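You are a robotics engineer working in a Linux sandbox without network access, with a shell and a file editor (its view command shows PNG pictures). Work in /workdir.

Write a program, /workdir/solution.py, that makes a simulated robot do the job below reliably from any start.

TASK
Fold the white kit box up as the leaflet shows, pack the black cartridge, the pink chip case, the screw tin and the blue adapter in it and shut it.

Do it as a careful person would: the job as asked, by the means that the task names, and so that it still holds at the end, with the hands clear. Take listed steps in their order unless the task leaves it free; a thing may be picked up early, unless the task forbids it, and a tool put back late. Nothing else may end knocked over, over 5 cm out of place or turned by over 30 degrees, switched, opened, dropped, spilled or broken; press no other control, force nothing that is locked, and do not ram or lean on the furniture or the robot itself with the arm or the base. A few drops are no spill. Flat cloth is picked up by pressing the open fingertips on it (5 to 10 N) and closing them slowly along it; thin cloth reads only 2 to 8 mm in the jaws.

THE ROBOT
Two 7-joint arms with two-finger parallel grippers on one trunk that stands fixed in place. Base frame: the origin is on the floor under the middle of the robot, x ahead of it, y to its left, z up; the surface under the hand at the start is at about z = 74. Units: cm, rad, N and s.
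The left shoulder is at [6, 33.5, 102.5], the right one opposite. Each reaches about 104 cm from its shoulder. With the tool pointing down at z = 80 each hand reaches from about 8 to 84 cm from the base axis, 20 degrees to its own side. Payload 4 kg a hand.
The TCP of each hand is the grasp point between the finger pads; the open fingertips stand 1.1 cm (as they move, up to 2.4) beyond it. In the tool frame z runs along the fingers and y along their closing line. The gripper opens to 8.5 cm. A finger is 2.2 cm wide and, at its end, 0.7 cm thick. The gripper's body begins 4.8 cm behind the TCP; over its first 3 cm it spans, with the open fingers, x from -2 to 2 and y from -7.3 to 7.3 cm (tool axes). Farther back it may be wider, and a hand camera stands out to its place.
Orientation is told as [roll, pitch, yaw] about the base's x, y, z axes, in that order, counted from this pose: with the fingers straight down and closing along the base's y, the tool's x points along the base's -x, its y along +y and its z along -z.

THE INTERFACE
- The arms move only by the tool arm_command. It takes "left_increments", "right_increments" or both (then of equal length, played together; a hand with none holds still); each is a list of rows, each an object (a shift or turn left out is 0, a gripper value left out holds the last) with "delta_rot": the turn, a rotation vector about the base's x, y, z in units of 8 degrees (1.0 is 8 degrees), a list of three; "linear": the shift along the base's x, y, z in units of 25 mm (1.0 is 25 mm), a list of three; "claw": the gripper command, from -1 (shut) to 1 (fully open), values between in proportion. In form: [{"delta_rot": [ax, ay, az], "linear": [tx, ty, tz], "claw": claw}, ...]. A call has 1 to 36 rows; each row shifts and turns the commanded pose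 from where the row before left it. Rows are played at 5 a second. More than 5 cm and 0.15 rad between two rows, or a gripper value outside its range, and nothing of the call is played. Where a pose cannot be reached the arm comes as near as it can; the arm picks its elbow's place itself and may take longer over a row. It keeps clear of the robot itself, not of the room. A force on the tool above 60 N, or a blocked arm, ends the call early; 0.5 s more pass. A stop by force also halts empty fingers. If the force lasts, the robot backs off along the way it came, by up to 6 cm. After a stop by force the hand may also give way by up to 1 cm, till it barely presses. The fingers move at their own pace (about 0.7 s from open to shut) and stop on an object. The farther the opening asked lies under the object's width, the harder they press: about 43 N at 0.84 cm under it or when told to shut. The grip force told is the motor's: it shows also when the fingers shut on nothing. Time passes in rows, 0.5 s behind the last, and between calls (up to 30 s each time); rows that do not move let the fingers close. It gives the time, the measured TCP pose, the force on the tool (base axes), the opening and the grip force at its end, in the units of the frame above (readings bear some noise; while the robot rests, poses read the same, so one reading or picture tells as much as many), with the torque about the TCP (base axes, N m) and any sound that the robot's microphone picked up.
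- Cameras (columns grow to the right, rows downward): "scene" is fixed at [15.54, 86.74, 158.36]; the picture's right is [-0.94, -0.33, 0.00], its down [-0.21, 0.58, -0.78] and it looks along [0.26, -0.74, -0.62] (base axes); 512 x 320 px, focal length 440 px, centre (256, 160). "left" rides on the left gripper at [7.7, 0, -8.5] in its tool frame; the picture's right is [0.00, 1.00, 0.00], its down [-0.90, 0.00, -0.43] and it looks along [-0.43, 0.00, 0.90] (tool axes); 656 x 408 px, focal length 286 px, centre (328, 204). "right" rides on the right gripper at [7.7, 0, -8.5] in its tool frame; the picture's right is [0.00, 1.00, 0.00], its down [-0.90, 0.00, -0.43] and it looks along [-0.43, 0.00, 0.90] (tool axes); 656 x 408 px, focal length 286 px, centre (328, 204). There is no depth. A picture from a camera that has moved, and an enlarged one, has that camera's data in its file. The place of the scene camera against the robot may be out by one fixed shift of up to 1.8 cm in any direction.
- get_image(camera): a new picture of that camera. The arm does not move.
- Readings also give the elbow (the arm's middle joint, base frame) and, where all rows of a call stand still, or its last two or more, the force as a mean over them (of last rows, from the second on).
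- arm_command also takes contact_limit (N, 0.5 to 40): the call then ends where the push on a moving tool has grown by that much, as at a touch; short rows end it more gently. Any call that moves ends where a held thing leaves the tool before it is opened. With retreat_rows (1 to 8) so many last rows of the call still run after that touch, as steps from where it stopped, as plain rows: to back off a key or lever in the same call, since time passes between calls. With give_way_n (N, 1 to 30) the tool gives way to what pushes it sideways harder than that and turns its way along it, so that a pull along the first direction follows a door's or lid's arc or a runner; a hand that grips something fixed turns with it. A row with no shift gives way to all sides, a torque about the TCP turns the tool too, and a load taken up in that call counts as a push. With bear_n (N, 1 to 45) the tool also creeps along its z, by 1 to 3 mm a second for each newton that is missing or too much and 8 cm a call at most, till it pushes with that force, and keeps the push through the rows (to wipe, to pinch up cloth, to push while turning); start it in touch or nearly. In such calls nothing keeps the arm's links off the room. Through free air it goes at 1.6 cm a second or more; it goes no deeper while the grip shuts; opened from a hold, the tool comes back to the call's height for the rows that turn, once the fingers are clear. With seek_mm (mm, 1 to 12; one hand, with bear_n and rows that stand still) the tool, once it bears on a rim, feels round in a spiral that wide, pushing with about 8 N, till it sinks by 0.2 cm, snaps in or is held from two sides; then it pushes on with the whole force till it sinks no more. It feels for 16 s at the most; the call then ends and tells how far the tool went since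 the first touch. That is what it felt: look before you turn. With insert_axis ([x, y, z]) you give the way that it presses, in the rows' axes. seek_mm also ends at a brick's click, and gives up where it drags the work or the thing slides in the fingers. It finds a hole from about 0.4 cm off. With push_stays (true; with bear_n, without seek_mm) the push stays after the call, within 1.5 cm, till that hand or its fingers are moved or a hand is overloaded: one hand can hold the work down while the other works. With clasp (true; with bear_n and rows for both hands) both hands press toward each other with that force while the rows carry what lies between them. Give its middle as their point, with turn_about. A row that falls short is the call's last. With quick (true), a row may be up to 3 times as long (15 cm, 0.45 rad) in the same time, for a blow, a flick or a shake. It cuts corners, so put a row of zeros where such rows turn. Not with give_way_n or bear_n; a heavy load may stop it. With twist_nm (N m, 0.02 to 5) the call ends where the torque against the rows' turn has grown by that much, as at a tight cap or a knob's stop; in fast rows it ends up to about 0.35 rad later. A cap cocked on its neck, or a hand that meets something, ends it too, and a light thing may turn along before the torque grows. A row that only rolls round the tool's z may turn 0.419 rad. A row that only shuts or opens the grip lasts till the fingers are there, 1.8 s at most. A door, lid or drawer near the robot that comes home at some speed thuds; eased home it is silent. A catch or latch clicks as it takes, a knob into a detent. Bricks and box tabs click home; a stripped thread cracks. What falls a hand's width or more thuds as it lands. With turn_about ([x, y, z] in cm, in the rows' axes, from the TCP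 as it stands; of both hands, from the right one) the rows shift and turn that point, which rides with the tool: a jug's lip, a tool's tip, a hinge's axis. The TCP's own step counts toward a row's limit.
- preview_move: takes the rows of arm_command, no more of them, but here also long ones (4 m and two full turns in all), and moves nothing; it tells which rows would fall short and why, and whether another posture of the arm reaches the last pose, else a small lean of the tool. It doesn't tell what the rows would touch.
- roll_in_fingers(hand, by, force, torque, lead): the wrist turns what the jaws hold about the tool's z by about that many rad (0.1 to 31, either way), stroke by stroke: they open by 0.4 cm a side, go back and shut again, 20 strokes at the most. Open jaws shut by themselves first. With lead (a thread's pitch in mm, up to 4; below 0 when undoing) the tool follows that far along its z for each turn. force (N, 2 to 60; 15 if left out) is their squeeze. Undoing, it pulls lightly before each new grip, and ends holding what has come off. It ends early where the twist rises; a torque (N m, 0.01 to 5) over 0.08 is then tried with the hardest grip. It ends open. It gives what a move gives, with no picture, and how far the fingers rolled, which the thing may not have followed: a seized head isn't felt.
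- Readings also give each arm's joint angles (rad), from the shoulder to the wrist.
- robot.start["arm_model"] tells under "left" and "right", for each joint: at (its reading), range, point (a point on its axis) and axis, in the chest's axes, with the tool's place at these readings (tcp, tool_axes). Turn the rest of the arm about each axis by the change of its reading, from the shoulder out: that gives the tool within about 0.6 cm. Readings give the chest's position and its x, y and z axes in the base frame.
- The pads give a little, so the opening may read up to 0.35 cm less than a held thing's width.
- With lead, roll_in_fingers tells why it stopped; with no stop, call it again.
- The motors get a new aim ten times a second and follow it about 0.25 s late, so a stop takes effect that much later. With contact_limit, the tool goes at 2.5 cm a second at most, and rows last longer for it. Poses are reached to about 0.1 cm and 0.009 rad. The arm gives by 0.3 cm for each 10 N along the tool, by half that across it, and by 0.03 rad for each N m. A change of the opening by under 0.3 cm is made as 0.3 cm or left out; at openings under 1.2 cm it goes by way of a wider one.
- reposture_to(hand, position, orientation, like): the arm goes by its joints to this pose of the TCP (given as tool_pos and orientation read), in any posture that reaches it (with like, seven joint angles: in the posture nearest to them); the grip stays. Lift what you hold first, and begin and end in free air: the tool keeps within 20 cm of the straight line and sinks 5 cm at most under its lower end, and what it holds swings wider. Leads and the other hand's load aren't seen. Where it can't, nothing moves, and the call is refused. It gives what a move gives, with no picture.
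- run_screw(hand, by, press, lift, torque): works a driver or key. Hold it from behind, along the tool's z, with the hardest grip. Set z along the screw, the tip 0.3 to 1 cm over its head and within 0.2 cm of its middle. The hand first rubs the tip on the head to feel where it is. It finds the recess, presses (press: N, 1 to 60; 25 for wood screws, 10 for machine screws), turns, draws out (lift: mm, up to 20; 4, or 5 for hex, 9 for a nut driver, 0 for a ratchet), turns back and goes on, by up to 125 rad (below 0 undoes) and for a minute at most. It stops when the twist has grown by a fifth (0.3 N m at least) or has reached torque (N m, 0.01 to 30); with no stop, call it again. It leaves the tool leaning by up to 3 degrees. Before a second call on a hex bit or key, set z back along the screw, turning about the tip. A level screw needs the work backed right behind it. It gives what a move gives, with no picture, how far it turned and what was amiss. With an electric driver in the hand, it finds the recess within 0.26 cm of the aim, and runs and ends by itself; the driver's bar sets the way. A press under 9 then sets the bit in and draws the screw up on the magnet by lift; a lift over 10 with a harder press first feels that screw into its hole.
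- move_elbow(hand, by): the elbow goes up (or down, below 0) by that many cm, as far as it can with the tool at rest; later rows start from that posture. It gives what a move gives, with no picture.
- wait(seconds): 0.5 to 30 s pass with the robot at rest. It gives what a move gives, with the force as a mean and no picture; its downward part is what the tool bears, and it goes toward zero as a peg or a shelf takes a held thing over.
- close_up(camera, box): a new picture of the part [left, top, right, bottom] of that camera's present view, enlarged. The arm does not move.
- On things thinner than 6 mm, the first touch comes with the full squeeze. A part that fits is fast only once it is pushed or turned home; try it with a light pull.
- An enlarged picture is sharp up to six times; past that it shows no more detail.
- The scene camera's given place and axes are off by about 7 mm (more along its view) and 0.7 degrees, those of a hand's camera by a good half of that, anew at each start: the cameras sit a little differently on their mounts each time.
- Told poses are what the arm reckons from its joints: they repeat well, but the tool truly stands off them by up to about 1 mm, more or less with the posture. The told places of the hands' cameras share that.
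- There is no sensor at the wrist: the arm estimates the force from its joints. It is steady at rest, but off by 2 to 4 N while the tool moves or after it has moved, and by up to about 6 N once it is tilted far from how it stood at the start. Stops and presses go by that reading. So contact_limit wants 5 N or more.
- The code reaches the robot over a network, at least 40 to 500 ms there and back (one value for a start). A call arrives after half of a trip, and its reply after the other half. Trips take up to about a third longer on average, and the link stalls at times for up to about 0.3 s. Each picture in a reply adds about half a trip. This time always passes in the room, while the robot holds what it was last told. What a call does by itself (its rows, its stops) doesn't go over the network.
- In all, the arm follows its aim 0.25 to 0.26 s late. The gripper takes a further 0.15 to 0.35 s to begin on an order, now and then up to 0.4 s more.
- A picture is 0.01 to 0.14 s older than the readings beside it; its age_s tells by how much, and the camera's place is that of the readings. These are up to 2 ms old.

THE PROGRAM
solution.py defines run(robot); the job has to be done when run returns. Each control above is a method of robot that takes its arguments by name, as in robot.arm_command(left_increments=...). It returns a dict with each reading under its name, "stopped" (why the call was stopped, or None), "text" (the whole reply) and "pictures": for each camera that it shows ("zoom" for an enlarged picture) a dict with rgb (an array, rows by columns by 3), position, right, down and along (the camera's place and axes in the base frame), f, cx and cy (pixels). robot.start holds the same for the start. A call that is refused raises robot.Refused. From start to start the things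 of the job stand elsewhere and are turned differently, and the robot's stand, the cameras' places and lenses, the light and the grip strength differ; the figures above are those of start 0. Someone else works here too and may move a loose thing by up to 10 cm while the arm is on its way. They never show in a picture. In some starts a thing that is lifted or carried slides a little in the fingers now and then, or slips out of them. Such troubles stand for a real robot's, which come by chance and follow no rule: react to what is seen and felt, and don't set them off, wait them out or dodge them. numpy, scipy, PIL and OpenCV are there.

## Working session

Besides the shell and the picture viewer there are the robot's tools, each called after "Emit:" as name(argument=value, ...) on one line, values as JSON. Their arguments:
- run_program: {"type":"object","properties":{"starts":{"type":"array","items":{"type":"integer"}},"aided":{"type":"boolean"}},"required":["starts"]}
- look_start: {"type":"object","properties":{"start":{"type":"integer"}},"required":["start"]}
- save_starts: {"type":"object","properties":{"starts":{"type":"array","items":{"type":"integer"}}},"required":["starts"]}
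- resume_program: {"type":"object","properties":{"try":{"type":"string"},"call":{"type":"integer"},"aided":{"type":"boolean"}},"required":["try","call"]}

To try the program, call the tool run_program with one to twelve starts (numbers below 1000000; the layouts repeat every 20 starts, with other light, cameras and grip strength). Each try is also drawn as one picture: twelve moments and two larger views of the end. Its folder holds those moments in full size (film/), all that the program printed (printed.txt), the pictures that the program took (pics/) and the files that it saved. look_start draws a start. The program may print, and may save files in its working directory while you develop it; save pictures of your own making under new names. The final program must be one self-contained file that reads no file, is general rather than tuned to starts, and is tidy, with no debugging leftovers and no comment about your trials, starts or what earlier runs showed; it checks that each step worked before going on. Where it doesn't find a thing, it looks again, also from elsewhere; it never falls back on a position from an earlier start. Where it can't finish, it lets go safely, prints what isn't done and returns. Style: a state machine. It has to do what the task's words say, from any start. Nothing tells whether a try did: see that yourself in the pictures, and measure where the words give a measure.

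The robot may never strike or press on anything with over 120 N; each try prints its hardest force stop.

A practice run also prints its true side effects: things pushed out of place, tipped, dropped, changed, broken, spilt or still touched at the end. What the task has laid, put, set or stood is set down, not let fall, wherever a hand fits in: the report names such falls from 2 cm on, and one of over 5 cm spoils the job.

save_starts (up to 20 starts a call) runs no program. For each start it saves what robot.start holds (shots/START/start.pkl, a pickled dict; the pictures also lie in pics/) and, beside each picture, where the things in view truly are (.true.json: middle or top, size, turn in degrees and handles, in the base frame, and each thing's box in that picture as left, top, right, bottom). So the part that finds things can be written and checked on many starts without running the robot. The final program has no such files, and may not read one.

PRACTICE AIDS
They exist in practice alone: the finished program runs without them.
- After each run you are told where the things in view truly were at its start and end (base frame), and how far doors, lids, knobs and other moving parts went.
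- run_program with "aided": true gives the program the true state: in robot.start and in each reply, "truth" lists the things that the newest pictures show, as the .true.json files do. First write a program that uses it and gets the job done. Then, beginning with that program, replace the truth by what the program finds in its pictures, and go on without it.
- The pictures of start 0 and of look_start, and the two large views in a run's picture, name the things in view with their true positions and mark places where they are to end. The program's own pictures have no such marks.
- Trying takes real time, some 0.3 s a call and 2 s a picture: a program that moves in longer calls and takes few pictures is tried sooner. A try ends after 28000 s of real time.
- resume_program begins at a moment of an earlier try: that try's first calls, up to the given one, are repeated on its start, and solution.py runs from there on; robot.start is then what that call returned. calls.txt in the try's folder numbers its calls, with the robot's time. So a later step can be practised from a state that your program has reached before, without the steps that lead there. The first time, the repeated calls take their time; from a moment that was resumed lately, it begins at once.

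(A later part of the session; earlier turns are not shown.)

Emit:
run_program(starts=[2], aided=true)

```text
start 2: the program crashed; ended at 27 s after 11 calls; force stops 0; side effects: kit box is still touched; kit box right side is still touched; picture: runs/011_start2/film.png
truly, at the start (base frame, cm): white kit box middle [40.0, 1.7, 74.1], turned -70.0 degrees; black cartridge middle [42.4, 26.7, 74.9], turned -58.0 degrees; white kit box inside top [40.1, 1.7, 74.3], turned -70.0 degrees; pink chip case middle [55.3, 27.5, 75.0], turned -51.0 degrees; screw tin middle [43.1, -23.8, 75.0], turned 172.0 degrees; blue adapter middle [32.4, -21.6, 74.8], turned 5.0 degrees; white kit box right side middle [43.6, -8.5, 74.1], turned to 0.0 degrees (shut 90.0, open 0.0); white kit box right back ear middle [52.6, -5.3, 74.1], turned to 0.0 degrees (shut 90.0, open 0.0); white kit box right front ear middle [34.4, -11.8, 74.1], turned to -0.0 degrees (shut 90.0, open 0.0); joystick cover middle [44.5, -38.0, 76.3], turned -88.0 degrees; white kit box right lid wing middle [61.1, -1.2, 74.1], turned to 0.0 degrees (shut 90.0, open 0.0); white kit box left back ear middle [45.3, 15.0, 74.1], turned to 0.0 degrees (shut 90.0, open 0.0); white kit box left lid wing middle [54.5, 17.3, 74.1], turned to 0.0 degrees (shut 90.0, open 0.0); white kit box back wall middle [49.0, 4.9, 74.1], turned to -0.0 degrees (shut 90.0, open 0.0); white kit box left side middle [36.3, 11.9, 74.1], turned to 0.0 degrees (shut 90.0, open 0.0); fire button middle [32.5, -34.5, 75.4], turned -90.0 degrees
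truly, at the end (base frame, cm): white kit box middle [40.0, 1.7, 74.1], turned -70.0 degrees; black cartridge middle [42.4, 26.7, 74.9], turned -58.0 degrees; white kit box inside top [40.1, 1.7, 74.3], turned -70.0 degrees; pink chip case middle [55.3, 27.5, 75.0], turned -51.0 degrees; screw tin middle [43.1, -23.8, 75.0], turned 172.0 degrees; blue adapter middle [32.4, -21.6, 74.8], turned 5.0 degrees; white kit box right side middle [42.4, -5.0, 75.6], turned to 136.6 degrees (shut 90.0, open 0.0); white kit box left side middle [36.3, 11.9, 74.1], turned to 0.1 degrees (shut 90.0, open 0.0); white kit box right back ear middle [51.4, -1.9, 75.7], turned to -4.2 degrees (shut 90.0, open 0.0); white kit box back wall middle [49.0, 4.9, 74.1], turned to 0.1 degrees (shut 90.0, open 0.0); white kit box right front ear middle [33.2, -8.4, 75.8], turned to -4.2 degrees (shut 90.0, open 0.0); white kit box front wall middle [31.0, -1.5, 74.1], turned to 0.0 degrees (shut 90.0, open 0.0); white kit box left back ear middle [45.3, 15.0, 74.1], turned to 0.1 degrees (shut 90.0, open 0.0); white kit box wall top middle [28.6, -2.4, 74.2], turned to -0.0 degrees (shut 90.0, open 0.0); white kit box left front ear middle [27.1, 8.6, 74.2], turned to 0.0 degrees (shut 90.0, open 0.0); white kit box inner wall middle [26.3, -3.2, 74.2], turned to -0.0 degrees (shut 90.0, open 0.0)
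truly, parts that move: white kit box right side turns from 90 (shut) to 0 (open) degrees: 0 at the start, 0 to 136.6 on the way, 136.6 at the end; white kit box right back ear turns from 90 (shut) to 0 (open) degrees: 0 at the start, -4.2 to 0.1 on the way, -4.2 at the end; white kit box right front ear turns from 90 (shut) to 0 (open) degrees: -0 at the start, -4.2 to -0 on the way, -4.2 at the end; white kit box right lid wing turns from 90 (shut) to 0 (open) degrees: 0 at the start, 0 to 0 on the way, 0 at the end; white kit box left back ear turns from 90 (shut) to 0 (open) degrees: 0 at the start, 0 to 0.1 on the way, 0.1 at the end; white kit box left lid wing turns from 90 (shut) to 0 (open) degrees: 0 at the start, 0 to 0 on the way, 0 at the end; white kit box back wall turns from 90 (shut) to 0 (open) degrees: -0 at the start, -0 to 0.1 on the way, 0.1 at the end; white kit box left side turns from 90 (shut) to 0 (open) degrees: 0 at the start, 0 to 0.1 on the way, 0.1 at the end
#10 R[-0.0 -7.0 2.3|-1 -4 6] SR=136 fr=-4 br=-4 box(0.0 0.0 0.1 y-70 t0)
Traceback (most recent call last):
  File "solution.py", line 175, in run
    sides(x); front(x)
    ~~~~~^^^
  File "solution.py", line 145, in sides
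    raise_panel(x,h,(0,s*8.65),(0,s),4.35,cam(180),146,times=(0,5,30) if h=='right' else (0,0,0,0))
    ~~~~~~~~~~~^^^^^^^^^^^^^^^^^^^^^^^^^^^^^^^^^^^^^^^^^^^^^^^^^^^^^^^^^^^^^^^^^^^^^^^^^^^^^^^^^^^^
  File "solution.py", line 122, in raise_panel
    one(x,h,[face(a) for a in np.linspace(100,over,6)],v=0.6,hold=1,quiet=bool(t))
    ~~~^^^^^^^^^^^^^^^^^^^^^^^^^^^^^^^^^^^^^^^^^^^^^^^^^^^^^^^^^^^^^^^^^^^^^^^^^^^
  File "solution.py", line 100, in one
    def one(x,h,w,**k): return x.go(**{h:w},**k)
                               ~~~~^^^^^^^^^^^^^
  File "solution.py", line 71, in go
    if not quiet: s.show()
                  ~~~~~~^^
  File "solution.py", line 78, in show
    c=s.r.contacts() if hasattr(s.r,'contacts') else ''
      ~~~~~~~~~~~~^^
Refused: no such method
```

```bash
cd /workdir && ls && cat xlib.py && cat prim.py && cat e.py && cat mk
```

```text
e.py
lsim.py
mk
mont.py
pics
prim.py
rect.py
runs
shots
solution.py
start0
v
xlib.py
import numpy as np, json
from scipy.spatial.transform import Rotation as Ro
np.set_printoptions(precision=2,suppress=True,linewidth=200)
R0=np.diag([-1.,1,-1]); H=('left','right')
def rot(ax,deg):
    v=np.eye(3)['xyz'.index(ax)] if isinstance(ax,str) else np.array(ax,float)/np.linalg.norm(ax)
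    return Ro.from_rotvec(v*np.radians(deg)).as_matrix()
def tool(yaw=0,tilt=0,toward=0):
    "yaw of tool; the hand's body leans by tilt toward the azimuth 'toward'"
    a=np.radians(toward)
    return rot([-np.sin(a),np.cos(a),0],tilt)@rot('z',yaw)@R0
def tipz(claw):
    w=4.25*(claw+1)
    return float(np.sqrt(5.75**2-(w/2-0.56)**2)-3.32)
class X:
    def __init__(s,robot):
        s.r=robot; s.s=robot.start; s.T={}; s.F=(np.zeros(3),np.eye(3))
        s.cmd={}; s.claw={}
        if 'left_tool_pos' not in s.s: s.s=robot.wait(seconds=0.5)
        for h in H: s.sync(h); s.claw[h]=np.clip(s.s[h+'_grip_width']/4.25-1,-1,1)
        s.take(s.s)
    def meas(s,h): return np.array(s.s[h+'_tool_pos']),Ro.from_euler('xyz',s.s[h+'_orientation']).as_matrix()@R0
    def sync(s,h): s.cmd[h]=s.meas(h)
    def take(s,r):
        s.seen=set(); s.n=getattr(s,'n',-1)+1
        for t in r.get('truth') or []:
            n=t['name'].replace('white kit box','').strip() or 'box'
            s.T[n]=t; s.seen.add(n)
    def frame(s):
        b=s.T['box']; c=np.array(b['centre']); c[2]=74.0
        s.F=(c,rot('z',b['yaw']+90))
    def tip(s,h,cmd=False):
        p,R=s.cmd[h] if cmd else s.meas(h)
        return s.F[1].T@(p+R[:,2]*tipz(s.claw[h])-s.F[0])
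    def ori(s,h): return s.F[1].T@s.cmd[h][1]
    def force(s,h): return s.F[1].T@np.array(s.s[h+'_force'])
    def go(s,left=None,right=None,v=2.5,w=0.12,hold=0,quiet=False,**kw):
        "waypoints (tip,R,claw) in the frame; None keeps"
        W={h:(x if isinstance(x,list) else [x]) for h,x in zip(H,(left,right)) if x is not None}
        s.act=list(W); n=max(len(x) for x in W.values()); rows={h:[] for h in W}
        cur={h:(s.tip(h,True),s.ori(h),s.claw[h]) for h in W}
        for i in range(n):
            nx={}
            for h in W:
                q=W[h][min(i,len(W[h])-1)]; q=tuple(q)+(None,)*(3-len(q))
                nx[h]=tuple(c if a is None else (np.array(a,float)) for a,c in zip(q,cur[h]))
            rv={h:Ro.from_matrix(nx[h][1]@cur[h][1].T).as_rotvec() for h in W}
            m=int(max(1,*[np.ceil(max(np.linalg.norm(nx[h][0]-cur[h][0])/v,np.linalg.norm(rv[h])/w)-1e-6) for h in W]))
            for h in W:
                for k in range(1,m+1):
                    t=k/m; R=s.F[1]@Ro.from_rotvec(rv[h]*t).as_matrix()@cur[h][1]; c=float(cur[h][2]+(nx[h][2]-cur[h][2])*t)
                    p=s.F[0]+s.F[1]@(cur[h][0]+(nx[h][0]-cur[h][0])*t)-R[:,2]*tipz(c)
                    rows[h].append((p,R,c))
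            cur=nx
        for h in W: rows[h]+=[rows[h][-1]]*hold
        N=len(next(iter(rows.values())))
        for i in range(0,N,36):
            a={}
            for h in W:
                a[h+'_increments']=[]
                for p,R,c in rows[h][i:i+36]:
                    p0,Q=s.cmd[h]
                    a[h+'_increments'].append({'linear':list((p-p0)/2.5),'delta_rot':list(np.degrees(Ro.from_matrix(R@Q.T).as_rotvec())/8),'claw':c})
                    s.cmd[h]=(p,R); s.claw[h]=c
            s.s=s.r.arm_command(**a,**kw); s.take(s.s)
            ex=[l for l in s.s['text'].split('\n') if l and not any(l.startswith(k) for k in ('clock','left_','right_','chest','left joints','right joints'))]
            if ex: print('  !',ex)
            if s.s['stopped'] or 'bear_n' in kw or 'give_way_n' in kw:
                for h in W: s.sync(h)
            if s.s['stopped']: break
        if not quiet: s.show()
        return s.s['stopped']
    def show(s,tag=''):
        f=lambda a,d:' '.join(f'{q:.{d}f}' for q in a)
        o=f"{tag}#{s.n}"
        for h in getattr(s,'act',H): o+=f" {h[0].upper()}[{f(s.tip(h),1)}|{f(s.force(h),0)}"+(f"|w{s.s[h+'_grip_width']}" if s.s[h+'_grip_width']>0.05 else '')+']'
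        print(o,s.angles())
        c=s.r.contacts() if hasattr(s.r,'contacts') else ''
        if c: print('      c:',c)
    def angles(s):
        ab={'left side':'SL','right side':'SR','left front ear':'fl','right front ear':'fr','left back ear':'bl','right back ear':'br','front wall':'F','wall top':'T','inner wall':'I','back wall':'B','lid':'L','left lid wing':'wl','right lid wing':'wr','lid flap':'fp'}
        o=' '.join(f"{a}={s.T[n]['now']:.0f}" for n,a in ab.items() if n in s.seen and abs(s.T[n]['now'])>0.5)
        if 'box' in s.seen:
            b=s.T['box']; q=s.F[1].T@(b['centre']-s.F[0]); o+=f" box({q[0]:.1f} {q[1]:.1f} {q[2]:.1f} y{b['yaw']:.0f} t{b['tilt']})"
        return o
    def look(s,cam='scene',box=None):
        r=s.r.close_up(camera=cam,box=box) if box else s.r.get_image(camera=cam)
        s.take(r); print('   look',cam,s.angles()); return r
    def wait(s,t):
        s.s=s.r.wait(seconds=t); s.take(s.s); s.show('wait ')
    def zoom(s,P=(0,0,2),half=14,cam='scene',az=(-140,25)):
        if hasattr(s.r,'draw'): s.r.shots=getattr(s.r,'shots',[])+[s.r.draw(*az,c=s.F[0]+s.F[1]@(np.array(P)+[0,0,3.]))]; return
        p=s.r.get_image(camera=cam)['pictures'][cam] if cam!='scene' or not hasattr(s,'sc') else s.sc
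        if cam=='scene': s.sc=p
        d=s.F[0]+s.F[1]@np.array(P,float)-p['position']; z=d@p['along']; u=p['cx']+p['f']*d@p['right']/z; v=p['cy']+p['f']*d@p['down']/z; k=half*p['f']/z
        Hh,Ww=p['rgb'].shape[:2]
        return s.look(cam,[int(max(0,u-k*1.6)),int(max(0,v-k)),int(min(Ww,u+k*1.6)),int(min(Hh,v+k))])
OTHER={'left':'right','right':'left'}; SG={'left':1,'right':-1}
def cam(c,tilt=0,toward=0): return tool(c-180,tilt,toward)
def one(x,h,w,**k): return x.go(**{h:w},**k)
def hold(x,h,u,v,c,toward,tilt=35,z0=0.3,depth=1.1):
    R=cam(c,tilt,toward); low=0.65*abs(R[2,1])+1.1*abs(R[2,0])
    one(x,h,[((u,v,max(8,x.tip(h)[2])),R,-1),((u,v,1.5),)],quiet=True)
    one(x,h,((u,v,z0+low-depth),),v=0.5,hold=1,quiet=True)
def up(x,h,z=9):
    p=x.tip(h,True); one(x,h,((p[0],p[1],z),),quiet=True)
def raise_panel(x,h,P,d,L,R,over,push=0.9,first=40,times=(0,)):
    P=np.array(P,float); d=np.array(d,float)
    def at(s,z): return ((*(P+d*s),z),)
    def edge(a,off,low):
        a=np.radians(a); return at(L*np.cos(a)+0.15*np.sin(a)+off,max(-0.05,0.15+L*np.sin(a)-0.15*np.cos(a)-low))
    one(x,h,[((*(P+d*(L+1.3)),max(7,x.tip(h)[2])),R,-1),at(L+1.3,1.0)],quiet=True)
    one(x,h,[at(L+1.3,-0.05),at(L+0.6-push,-0.05)],v=0.4,hold=1,quiet=True)
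    one(x,h,[edge(a,0.6-push,0.05) for a in np.linspace(0,first,9)[1:]],v=0.4,hold=1,quiet=True)
    one(x,h,[edge(first*0.75,0.9,0),edge(first*0.4,2.2,0),edge(0,2.2,-0.2)],v=0.7,quiet=True)
    low=L*np.sin(np.radians(0.4*first))-0.15
    r=L-low
    one(x,h,[edge(first*0.4,1.25,low)]+[edge(a,1.25-0.6*min(1,(90-a)/30),low) for a in np.linspace(first*0.4,90,8)],v=0.6,hold=1,quiet=True)
    def face(a):
        a=np.radians(a); return at(r*np.cos(a)+0.15*np.sin(a)+0.65,0.15+r*np.sin(a)-0.15*np.cos(a))
    for t in times:
        one(x,h,[face(a) for a in np.linspace(100,over,6)],v=0.6,hold=1,quiet=bool(t))
        if t: x.wait(t)
        one(x,h,[face(a) for a in np.linspace(over,100,4)]+[at(3.5,r+0.5)],v=1.2)
    one(x,h,[at(3.5,8)],quiet=True)
def ear(x,h,s,e,over=140,sig=75):
    "s side sign, e=+1 back / -1 front"
    sg=np.radians(sig); A=np.array([0,s*np.cos(sg),np.sin(sg)]); N=np.array([0,s*np.sin(sg),-np.cos(sg)]); U=np.array([e,0,0.])
    def pt(a,up=0):
        lean=np.interp(a,[10,90],[32,8]); r=np.interp(a,[60,130],[4.3,3.7])
        a=np.radians(a); t=U*np.cos(a)-N*np.sin(a); m=N*np.cos(a)+U*np.sin(a)
        return (np.array([e*7.06,s*8.65,0.15])+A*1.3+t*r+m*1.25+[0,0,up],cam(180,lean,s*90))
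    def lifted(a):
        p,R=pt(a); return (p-R[:,2]*6,R)
    one(x,h,[lifted(-25),pt(-25,0.6)],quiet=True)
    one(x,h,[pt(a) for a in np.linspace(0,45,4)],v=0.8,quiet=s>0)
    one(x,h,[pt(a) for a in np.linspace(60,over,7)],v=0.8,hold=5)
    one(x,h,[pt(a) for a in np.linspace(over,50,4)]+[lifted(50)],v=1.5,quiet=True)
INW={'left':270,'right':90}
def sides(x):
    for h in ('right','left'):
        s=SG[h]; o=OTHER[h]
        one(x,o,((0,-s*12,12),cam(INW[o])),quiet=True)
        hold(x,o,0,-s*1.5,INW[o],-s*90,32)
        raise_panel(x,h,(0,s*8.65),(0,s),4.35,cam(180),146,times=(0,5,30) if h=='right' else (0,0,0,0))
        for e in (-1,1): ear(x,h,s,e)
        x.go(**{o:[((0,-s*1.5,7),),((0,-s*12,12),cam(180))],h:((0,s*12,12),cam(180))})
def front(x,h='right',first=30,L=9.25):
    o=OTHER[h]; R=cam(180); hw=1.1
    one(x,o,((0,SG[o]*12,12),cam(INW[o])),quiet=True)
    hold(x,o,3.5,0,INW[o],0,35)
    def edge(a,off,low):
        a=np.radians(a); return ((-7.41-(L*np.cos(a)+0.15*np.sin(a)+hw+off),0,max(-0.05,0.15+L*np.sin(a)-0.15*np.cos(a)-low)),)
    one(x,h,[((-7.41-L-2,-10,10),R,-1),((-7.41-L-2,0,8),),edge(0,0.8,-1)],quiet=True)
    one(x,h,[edge(0,0.8,1),edge(0,-0.6,1)],v=0.4,hold=1,quiet=True)
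    one(x,h,[edge(a,-0.6,0.05) for a in np.linspace(0,first,9)[1:]],v=0.5,hold=1)
    one(x,h,[edge(first*0.75,0.3,0),edge(first*0.3,1,0),edge(0,1,-0.2)],v=0.7)
    low=1.3
    one(x,h,[edge(first*0.3,0,low)]+[edge(a,-0.2,low) for a in np.linspace(first*0.3,90,10)],v=0.8,hold=1)
    x.zoom()
    def roll(psi,extra=0):
        r=np.interp(psi,[0,80,100,180],[3.0,3.4,1.9,2.9]); p=np.radians(psi)
        I=np.array([-7.41,4.45])+0.69*np.array([np.sin(p/2),np.cos(p/2)])
        q=I+r*np.array([np.sin(p),np.cos(p)])+(0.15-extra)*np.array([-np.cos(p),np.sin(p)])
        return ((q[0]+np.interp(psi,[80,100],[-hw,hw]),0,q[1]),)
    for a,b in ((0,45),(45,90),(90,120),(120,150),(150,180)):
        one(x,h,[roll(p,0.3) for p in np.arange(a+7.5,b+1,7.5)],v=0.6,hold=1)
    x.zoom()
    one(x,h,[roll(180,1.0)],v=0.3,hold=1)
    one(x,h,[roll(180,-1.5),((-4,0,10),)],v=1)
    x.zoom()
def run(robot):
    x=X(robot); x.frame()
    x.go(left=((0,14,12),cam(180),-1),right=((0,-14,12),cam(180),-1),quiet=True)
    sides(x); front(x)
#!/bin/bash
cat xlib.py prim.py $1 > solution.py
```

```bash
cd /workdir && cat lsim.py && cat mont.py && cat rect.py
```

```text
"""My own rough model of the blank and two floating grippers, built from measurements."""
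import mujoco, numpy as np, sys, cv2, copy
from scipy.spatial.transform import Rotation as Ro
from scipy.spatial import ConvexHull
R0=np.diag([-1.,1,-1])
def mir(P): return [(u,-v) for u,v in P]
def sym(P): return P+mir(P)[::-1]
# name: parent, hinge point, axis, outlines (flat coords), crease length
PAN={'box':(None,(0,0),None,[sym([(7.41,8.65),(-6.45,8.65)]),sym([(-6.45,2.95),(-7.41,2.95)]),[(-6.45,6.7),(-6.45,8.65),(-7.41,8.65),(-7.41,6.7)],[(-6.45,-6.7),(-6.45,-8.65),(-7.41,-8.65),(-7.41,-6.7)],sym([(-6.98,8.65),(-7.41,8.65)])],0),
 'front wall':('box',(-7.41,0),(0,1),[sym([(-7.41,8.65),(-8.0,8.9),(-11.85,8.9)])],17.3),
 'wall top':('front wall',(-11.71,0),(0,1),[sym([(-11.71,8.45),(-12.4,8.45)])],16.9),
 'inner wall':('wall top',(-12.4,0),(0,1),[sym([(-12.4,8.45),(-16.55,8.2)]),[(-16.5,3.05),(-16.85,3.2),(-16.85,6.4),(-16.5,6.55)],mir([(-16.5,3.05),(-16.85,3.2),(-16.85,6.4),(-16.5,6.55)])],16.9),
 'back wall':('box',(7.41,0),(0,-1),[sym([(7.41,8.72),(11.85,8.72)])],17.3),
 'lid':('back wall',(11.7,0),(0,-1),[sym([(11.7,8.33),(25.6,8.33)])],16.6),
 'lid flap':('lid',(25.51,0),(0,-1),[sym([(25.51,7.8),(28.95,6.6)])],15.6)}
for n,s in (('left',1),('right',-1)):
    m=(lambda P:P) if s>0 else mir
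    PAN[n+' side']=('box',(0,8.65*s),(s,0),[m([(-7.2,8.65),(7.2,8.65),(7.2,13.0),(-7.2,13.0)])],14.4)
    PAN[n+' front ear']=(n+' side',(-7.06,10.85*s),(0,1),[m([(-7.06,9.0),(-12.7,9.0),(-12.7,11.85),(-10.7,12.85),(-7.06,12.85)])],3.85)
    PAN[n+' back ear']=(n+' side',(7.06,10.85*s),(0,-1),[m([(7.06,9.0),(12.15,9.0),(12.15,11.85),(10.15,12.85),(7.06,12.85)])],3.85)
    PAN[n+' lid wing']=('lid',(18.6,8.22*s),(s,0),[m([(12.35,8.22),(12.5,8.95),(13.1,9.75),(14.0,10.5),(16.3,11.72),(23.55,11.72),(24.95,8.22)])],12.6)
def f(a): return ' '.join(f'{x:.6f}' for x in np.ravel(a))
def circ(y,z,r,n=8): return [(y+r*np.cos(a),z+r*np.sin(a)) for a in np.arange(n)*2*np.pi/n]
def prism(P,w): return [(x,y,z) for y,z in P for x in (-w,w)]
def cyl(r,z0,z1): return [(x,y,z) for x,y in circ(0,0,r,12) for z in (z0,z1)]
def cube(lo,hi): return [(x,y,z) for x in (lo[0],hi[0]) for y in (lo[1],hi[1]) for z in (lo[2],hi[2])]
ITEMS={'black cartridge':(4.6,5.8,1.8),'pink chip case':(3.8,5.6,2.0),'screw tin':(4.4,4.4,2.1),'blue adapter':(3.4,5.4,1.7)}
class Refused(Exception): pass
class Sim:
    Refused=Refused
    def __init__(s,box=(43,0,0),items=None,mu=0.45,my=0.011,keep=0.56,err=(0,0,0)):
        s.mesh={}; s.my=my; s.keep=keep; s.err=np.array(err,float)
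        def geom(name,V,kind):
            s.mesh[name]=np.array(V,float)/100
            return f'<geom name="{name}" type="mesh" mesh="{name}" class="{kind}"/>'
        def panel(n):
            par,h,ax,out,L=PAN[n]; h=np.array(h,float)
            g=''.join(geom(f'{n}|{i}',[(u-h[0],v-h[1],z) for u,v in P for z in (-.15,.15)],'card') for i,P in enumerate(out))
            k=''.join(panel(c) for c in PAN if PAN[c][0]==n)
            if par is None: return f'<body name="{n}" pos="{box[0]/100} {box[1]/100} .7415" euler="0 0 {np.radians(box[2])}"><joint type="free" damping="1e-4" armature="2e-5"/>{g}{k}</body>'
            return f'<body name="{n}" pos="{f((h-PAN[par][1])/100)} 0"><joint name="{n}" axis="{ax[0]} {ax[1]} 0" damping="{L*1.5e-4}" armature="2e-5"/>{g}{k}</body>'
        W=panel('box'); eq=''; act=''; exc=''
        for h,p in (('left',(52,15,101)),('right',(49,-23,103))):
            g=geom(h+' palm',prism([(1.5,-4.8),(-1.5,-4.8),(4,-7.8),(-4,-7.8)],1.4)+cyl(3.75,-9.6,-14),h)+geom(h+' wrist',cyl(4.3,-14,-34),h)+geom(h+' plug',cube((-5.3,-1.6,-12),(-3,1.6,-8.3)),h)+geom(h+' camera',cube((6.3,-1.6,-11.8),(10.2,1.6,-7.9)),h)+geom(h+' vision',cube((3,-4.6,-17.5),(8.3,4.6,-13.5)),h)
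            for sg,t in ((1,'a'),(-1,'b')):
                M=lambda P:[(sg*y,z) for y,z in P]; n=h+t; J=lambda q,d:f'<joint name="{n}{q}" axis="{sg*d} 0 0" armature="1e-3" damping=".02"/>'
                g+=f'<body pos="0 {sg*.0132} -.0775">{J("0",1)}'+geom(n+' link',prism(M(circ(0,0,.6)+circ(1.9,2.2,.6)),1.9)+prism(M(circ(3.7,4.4,.6)),1.4),h)
                g+=f'<body pos="0 {sg*.037} .044">{J("1",-1)}'+geom(n+' back',prism(M([(-.1,3.85),(.35,3.85),(.5,3.4)]+circ(0,0,.55)+circ(1.8,-.65,.5)),.72),h)+geom(n+' pad',prism(M([(-.76,.7),(-.12,.7),(-.12,4.45),(-.76,4.45)]),1.1),h+'pad')+'</body></body>'
                g+=f'<body pos="0 {sg*.0306} -.0835">{J("2",1)}'+geom(n+' driver',prism(M(circ(0,0,.8)+circ(3.15,-.37,.5)+circ(2.5,1,.5)),.55),h)+f'<body pos="0 {sg*.0315} -.0037">{J("3",-1)}'+geom(n+' coupler',prism(M(circ(0,0,.55)+circ(.6,4.75,.55)),1.35),h)+'</body></body>'
                for q,c in (('1',1),('2',.93),('3',.2)): eq+=f'<joint joint1="{n}{q}" joint2="{n}0" polycoef="0 {c} 0 0 0"/>'
            eq+=f'<joint joint1="{h}b0" joint2="{h}a0"/>'; act+=f'<position joint="{h}a0" kp="100" kv="2" forcerange="-4.5 4.5"/>'
            W+=f'<body name="{h}" pos="{f(np.array(p)/100)}" quat="0 0 1 0"><freejoint name="{h}"/><inertial pos="0 0 0" mass="2" diaginertia=".02 .02 .02"/>{g}</body>'
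        for n,(u,v,a) in (items or {}).items():
            d=np.array(ITEMS[n])/2
            W+=f'<body name="{n}" pos="{u/100} {v/100} {.7401+d[2]/100}" euler="0 0 {np.radians(a)}"><freejoint/>'+geom(n,cyl(d[0],-d[2],d[2]) if 'tin' in n else cube(-d,d),'item')+'</body>'
        xml=f'''<mujoco><compiler angle="radian"/><option timestep=".002" integrator="implicitfast" cone="elliptic" impratio="10"/><default><geom solref=".005 1" solimp=".99 .999 .0005" friction="{mu}"/><equality solref=".005 1" solimp=".99 .999 .001"/>
        <default class="card"><geom density="150" contype="1" conaffinity="7"/></default><default class="item"><geom density="700" contype="1" conaffinity="7"/></default>
        <default class="left"><geom density="10" contype="2" conaffinity="5" friction=".6"/><default class="leftpad"><geom friction=".75"/></default></default><default class="right"><geom density="10" contype="4" conaffinity="3" friction=".6"/><default class="rightpad"><geom friction=".75"/></default></default></default>
        <asset>{''.join(f'<mesh name="{n}" vertex="{f(V)}"/>' for n,V in s.mesh.items())}</asset><worldbody><geom name="table" type="plane" size="2 2 1" pos="0 0 .74" contype="1" conaffinity="7"/>{W}</worldbody><equality>{eq}</equality><actuator>{act}</actuator></mujoco>'''
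        s.m=m=mujoco.MjModel.from_xml_string(xml); s.d=d=mujoco.MjData(m); mujoco.mj_forward(m,d)
        s.hn=[n for n in PAN if PAN[n][0]]; s.ji=np.array([m.joint(n).id for n in s.hn]); s.qi=m.jnt_qposadr[s.ji]; s.L=np.array([PAN[n][4] for n in s.hn])
        s.set=np.zeros(len(s.hn)); s.mx=np.zeros(len(s.hn)); s.t=0
        s.cmd={h:[d.body(h).xpos.copy()*100,R0.copy(),1.] for h in ('left','right')}; s.aim=copy.deepcopy(s.cmd); s.F={h:np.zeros(6) for h in s.cmd}; s.touch={}
        s.crease(); s.start=s.reply()
    def crease(s):
        q=np.degrees(s.d.qpos[s.qi]); s.mx=np.maximum(s.mx,abs(q)); g=lambda a:np.maximum(.3*a,s.keep*(a-11))
        s.set=np.maximum(s.set,np.where(q>0,g(abs(q)),-1e9)); dl=np.maximum(4,s.mx-g(s.mx)); s.set=np.minimum(s.set,q+np.maximum(dl*.6,3))
        s.m.jnt_stiffness[s.ji]=s.my*s.L/np.radians(dl); s.m.qpos_spring[s.qi]=np.radians(s.set)
    def step(s,T,to=None):
        n=int(round(T/.01)); a0=copy.deepcopy(s.aim); to=to or s.aim; m,d=s.m,s.d
        rv={h:Ro.from_matrix(to[h][1]@a0[h][1].T).as_rotvec() for h in a0}
        for k in range(1,n+1):
            s.crease()
            for i,h in enumerate(a0):
                t=k/n; p=a0[h][0]+(to[h][0]-a0[h][0])*t; R=Ro.from_rotvec(rv[h]*t).as_matrix()@a0[h][1]; c=a0[h][2]+(to[h][2]-a0[h][2])*t
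                s.aim[h]=[p,R,c]; b=d.body(h); Q=b.xmat.reshape(3,3); j=m.jnt_dofadr[m.joint(h).id]
                e=(p+s.err)/100-b.xpos; F=e*np.array([1400,1400,2400]); Tq=30*Ro.from_matrix(R@Q.T).as_rotvec(); s.F[h]=-np.r_[F,Tq]
                d.xfrc_applied[b.id]=np.r_[F+[0,0,9.81*m.body_subtreemass[b.id]]-80*(d.qvel[j:j+3]-(to[h][0]-a0[h][0])/100/T),Tq-1.2*(Q@d.qvel[j+3:j+6]-rv[h]/T)]
                d.ctrl[i]=np.arctan2(3.7,4.4)-np.arcsin((4.26*(c+1)/2-.56)/5.75)
            mujoco.mj_step(m,d,5)
            if k%5==0:
                w=np.zeros(6)
                for i in range(d.ncon):
                    a,b=sorted(m.geom(g).name.split('|')[0] for g in d.contact[i].geom)
                    if 'table' in (a,b) and not ('pad' in a or 'camera' in a or 'coupler' in a or 'vision' in a): continue
                    mujoco.mj_contactForce(m,d,i,w)
                    if w[0]>.2: s.touch[a+'/'+b]=max(s.touch.get(a+'/'+b,0),w[0])
        s.t+=T
    def reply(s,stop=None):
        r={'stopped':stop,'text':'','clock':s.t,'pictures':{}}; d=s.d
        for h in s.cmd:
            b=d.body(h); r[h+'_tool_pos']=list(b.xpos*100-s.err); r[h+'_orientation']=list(Ro.from_matrix(b.xmat.reshape(3,3)@R0).as_euler('xyz')); r[h+'_force']=list(s.F[h][:3]); r[h+'_torque']=list(s.F[h][3:])
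            r[h+'_grip_width']=round(max(0,2*(.56+5.75*np.sin(np.arctan2(3.7,4.4)-d.joint(h+'a0').qpos[0]))),2)
        T=[{'name':'white kit box '+n,'now':float(np.degrees(d.qpos[q]))} for n,q in zip(s.hn,s.qi)]
        for n in ['box']+[n for n in ITEMS if n in s.mesh]:
            b=d.body(n); R=b.xmat.reshape(3,3); T.append({'name':'white kit box' if n=='box' else n,'centre':list(b.xpos*100),'yaw':np.degrees(np.arctan2(R[1,0],R[0,0]))-90*(n=='box'),'tilt':int(np.degrees(np.arccos(min(1,R[2,2]))))})
        r['truth']=T; return r
    def arm_command(s,left_increments=None,right_increments=None,contact_limit=None,**k):
        rows={h:r for h,r in (('left',left_increments),('right',right_increments)) if r}; stop=None; F0=copy.deepcopy(s.F)
        for i in range(len(next(iter(rows.values())))):
            for h,r in rows.items():
                r=r[i]; c=s.cmd[h]; s.cmd[h]=[c[0]+2.5*np.array(r.get('linear',[0,0,0])),Ro.from_rotvec(np.radians(8)*np.array(r.get('delta_rot',[0,0,0]),float)).as_matrix()@c[1],r.get('claw',c[2])]
            s.step(.2,copy.deepcopy(s.cmd))
            if any(np.linalg.norm(s.F[h][:3])>60 or (contact_limit and np.linalg.norm((s.F[h]-F0[h])[:3])>contact_limit) for h in rows):
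                stop='force'
                for h in rows: s.cmd[h][0]=s.d.body(h).xpos*100-s.err; s.aim[h][0]=s.cmd[h][0].copy()
                break
        s.step(.3); return s.reply(stop)
    def save(s,n):
        import pickle; pickle.dump((s.d.qpos.copy(),s.set,s.mx,s.cmd,s.aim),open(f'/tmp/{n}.pk','wb'))
    def load(s,n):
        import pickle; s.d.qpos[:],s.set,s.mx,s.cmd,s.aim=pickle.load(open(f'/tmp/{n}.pk','rb')); mujoco.mj_forward(s.m,s.d); s.step(.1); s.start=s.reply()
    def wait(s,seconds): s.step(min(seconds,2)); return s.reply()
    def contacts(s):
        t=s.touch; s.touch={}; return ' '.join(f'{k}:{v:.0f}' for k,v in t.items() if v>(25 if any(q in k for q in (' pad','a back','b back')) else 4 if not any(q in k for q in ('coupler','link','palm','camera','plug','vision','wrist','driver')) else 0)).replace('left','L').replace('right','R')
    def draw(s,az,el,c=None,k=13,size=(440,360)):
        c=s.d.body('box').xpos*100+[0,0,5] if c is None else np.array(c); az,el=np.radians([az,el])
        e=np.array([np.cos(az)*np.cos(el),np.sin(az)*np.cos(el),np.sin(el)]); r=np.array([-np.sin(az),np.cos(az),0]); u=np.cross(e,r)
        im=np.full((size[1],size[0],3),(120,160,200),'u1'); Z=np.full(im.shape[:2],-1e9); yy,xx=np.mgrid[:size[1],:size[0]]
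        for gi,(n,V) in enumerate(s.mesh.items()):
            b=s.d.body(s.m.geom(n).bodyid[0]); P=(V@b.xmat.reshape(3,3).T+b.xpos)*100-c; Q=np.c_[size[0]/2+k*P@r,size[1]/2-k*P@u,P@e]; Hh=ConvexHull(P)
            col=np.array((255,255,255)) if '|' in n else np.array((90,200,90)) if n in ITEMS else np.array((150,90,60) if n[0]=='l' else (70,70,160))
            if '|' in n: col=col-np.array([(hash(n.split('|')[0])>>q)%50 for q in (0,8,16)])
            for t,q in zip(Hh.simplices,Hh.equations):
                if q[:3]@e<1e-3: continue
                M=np.zeros(Z.shape,'u1'); cv2.fillConvexPoly(M,np.round(Q[t,:2]*16).astype('i4'),1,shift=4); I=np.nonzero(M)
                z=-(q[3]+(q[:3]@r)*(xx[I]-size[0]/2)/k-(q[:3]@u)*(yy[I]-size[1]/2)/k)/(q[:3]@e); z=np.clip(z,Q[t,2].min(),Q[t,2].max()); ok=z>Z[I]; I=(I[0][ok],I[1][ok]); Z[I]=z[ok]; im[I]=col*(.68+.3*q[:3]@[.35,.45,.8])
        return im
if __name__=='__main__':
    import solution
    r=Sim(**eval('dict('+(sys.argv[1] if len(sys.argv)>1 else '')+')')); solution.run(r)
    if getattr(r,'shots',None):
        S=r.shots; S+=[S[0]*0]*(-len(S)%3); cv2.imwrite('v/a.png',np.vstack([np.hstack(S[i:i+3]) for i in range(0,len(S),3)]))
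import sys,glob
from PIL import Image
# mont.py run pattern [cols] [scale] [from] [to]
d=glob.glob(f'runs/{sys.argv[1]}_*')[0]; fs=sorted(glob.glob(d+'/pics/*'+sys.argv[2]+'.png'))
c=int(sys.argv[3]) if len(sys.argv)>3 else 2; k=float(sys.argv[4]) if len(sys.argv)>4 else 1
if len(sys.argv)>5: fs=fs[int(sys.argv[5]):int(sys.argv[6]) if len(sys.argv)>6 else None]
w,h=int(656*k),int(408*k)
W=Image.new('RGB',(w*c,h*((len(fs)+c-1)//c)))
for j,n in enumerate(fs):
    im=Image.open(n); s=min(w/im.width,h/im.height); W.paste(im.resize((int(im.width*s),int(im.height*s)),Image.LANCZOS),(w*(j%c),h*(j//c)))
W.save('v/a.png'); print([f.split('/')[-1] for f in fs])
import numpy as np, cv2, json,sys
def load(f):
    p=json.load(open(f[:-4]+'.json')); p={k:np.array(v) if isinstance(v,list) else v for k,v in p.items()}
    p['rgb']=cv2.imread(f)[:,:,::-1]; return p
def rect(p,c,th,z,ur,vr,s):
    u=np.arange(ur[1],ur[0],-1/s); v=np.arange(vr[1],vr[0],-1/s)
    V,U=np.meshgrid(v,u)
    P=np.stack([c[0]+U*np.cos(th)-V*np.sin(th),c[1]+U*np.sin(th)+V*np.cos(th),np.full_like(U,z)],-1)-p['position']
    d=P@p['along']; x=p['cx']+p['f']*(P@p['right'])/d-.5; y=p['cy']+p['f']*(P@p['down'])/d-.5
    im=cv2.remap(np.ascontiguousarray(p['rgb']),x.astype('f4'),y.astype('f4'),cv2.INTER_CUBIC)
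    return im
def grid(im,ur,vr,s):
    im=im.copy()
    for u in range(int(np.ceil(ur[0])),int(ur[1])+1):
        y=int(round((ur[1]-u)*s)); cv2.putText(im,str(u),(0,y),0,.4,(0,0,255))
        for v in range(int(np.ceil(vr[0])),int(vr[1])+1):
            x=int(round((vr[1]-v)*s)); cv2.circle(im,(x,y),1,(0,0,255),-1)
    for v in range(int(np.ceil(vr[0])),int(vr[1])+1):
        cv2.putText(im,str(v),(int((vr[1]-v)*s),12),0,.4,(0,0,255))
    return im
if __name__=='__main__':
    d='runs/003_start0/pics/'
    A=[]
    for n,ur in (('016_zoom',(6,30)),('014_zoom',(-18,-4))):
        A.append(grid(rect(load(d+n+'.png'),(43.85,-5.9),np.radians(-10),74.25,ur,(-15,15),40),ur,(-15,15),40))
    cv2.imwrite('v/a.png',np.vstack(A)[:,:,::-1])
```

```bash
cd /workdir && sed -i "s/hasattr(s.r,'contacts')/type(s.r).__name__=='Sim'/; s/hasattr(s.r,'draw')/type(s.r).__name__=='Sim'/" xlib.py && grep -n "Sim" xlib.py && ./mk e.py && cat runs/011_start2/printed.txt | tail -30; ls runs
```

```text
78:        c=s.r.contacts() if type(s.r).__name__=='Sim' else ''
92:        if type(s.r).__name__=='Sim': s.r.shots=getattr(s.r,'shots',[])+[s.r.draw(*az,c=s.F[0]+s.F[1]@(np.array(P)+[0,0,3.]))]; return
#10 R[-0.0 -7.0 2.3|-1 -4 6] SR=136 fr=-4 br=-4 box(0.0 0.0 0.1 y-70 t0)
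Traceback (most recent call last):
  File "solution.py", line 175, in run
    sides(x); front(x)
    ~~~~~^^^
  File "solution.py", line 145, in sides
    raise_panel(x,h,(0,s*8.65),(0,s),4.35,cam(180),146,times=(0,5,30) if h=='right' else (0,0,0,0))
    ~~~~~~~~~~~^^^^^^^^^^^^^^^^^^^^^^^^^^^^^^^^^^^^^^^^^^^^^^^^^^^^^^^^^^^^^^^^^^^^^^^^^^^^^^^^^^^^
  File "solution.py", line 122, in raise_panel
    one(x,h,[face(a) for a in np.linspace(100,over,6)],v=0.6,hold=1,quiet=bool(t))
    ~~~^^^^^^^^^^^^^^^^^^^^^^^^^^^^^^^^^^^^^^^^^^^^^^^^^^^^^^^^^^^^^^^^^^^^^^^^^^^
  File "solution.py", line 100, in one
    def one(x,h,w,**k): return x.go(**{h:w},**k)
                               ~~~~^^^^^^^^^^^^^
  File "solution.py", line 71, in go
    if not quiet: s.show()
                  ~~~~~~^^
  File "solution.py", line 78, in show
    c=s.r.contacts() if hasattr(s.r,'contacts') else ''
      ~~~~~~~~~~~~^^
Refused: no such method
002_start0
003_start0
004_start2
005_start2
006_start2
007_start2
008_start2
009_start2
010_start2
011_start2
```

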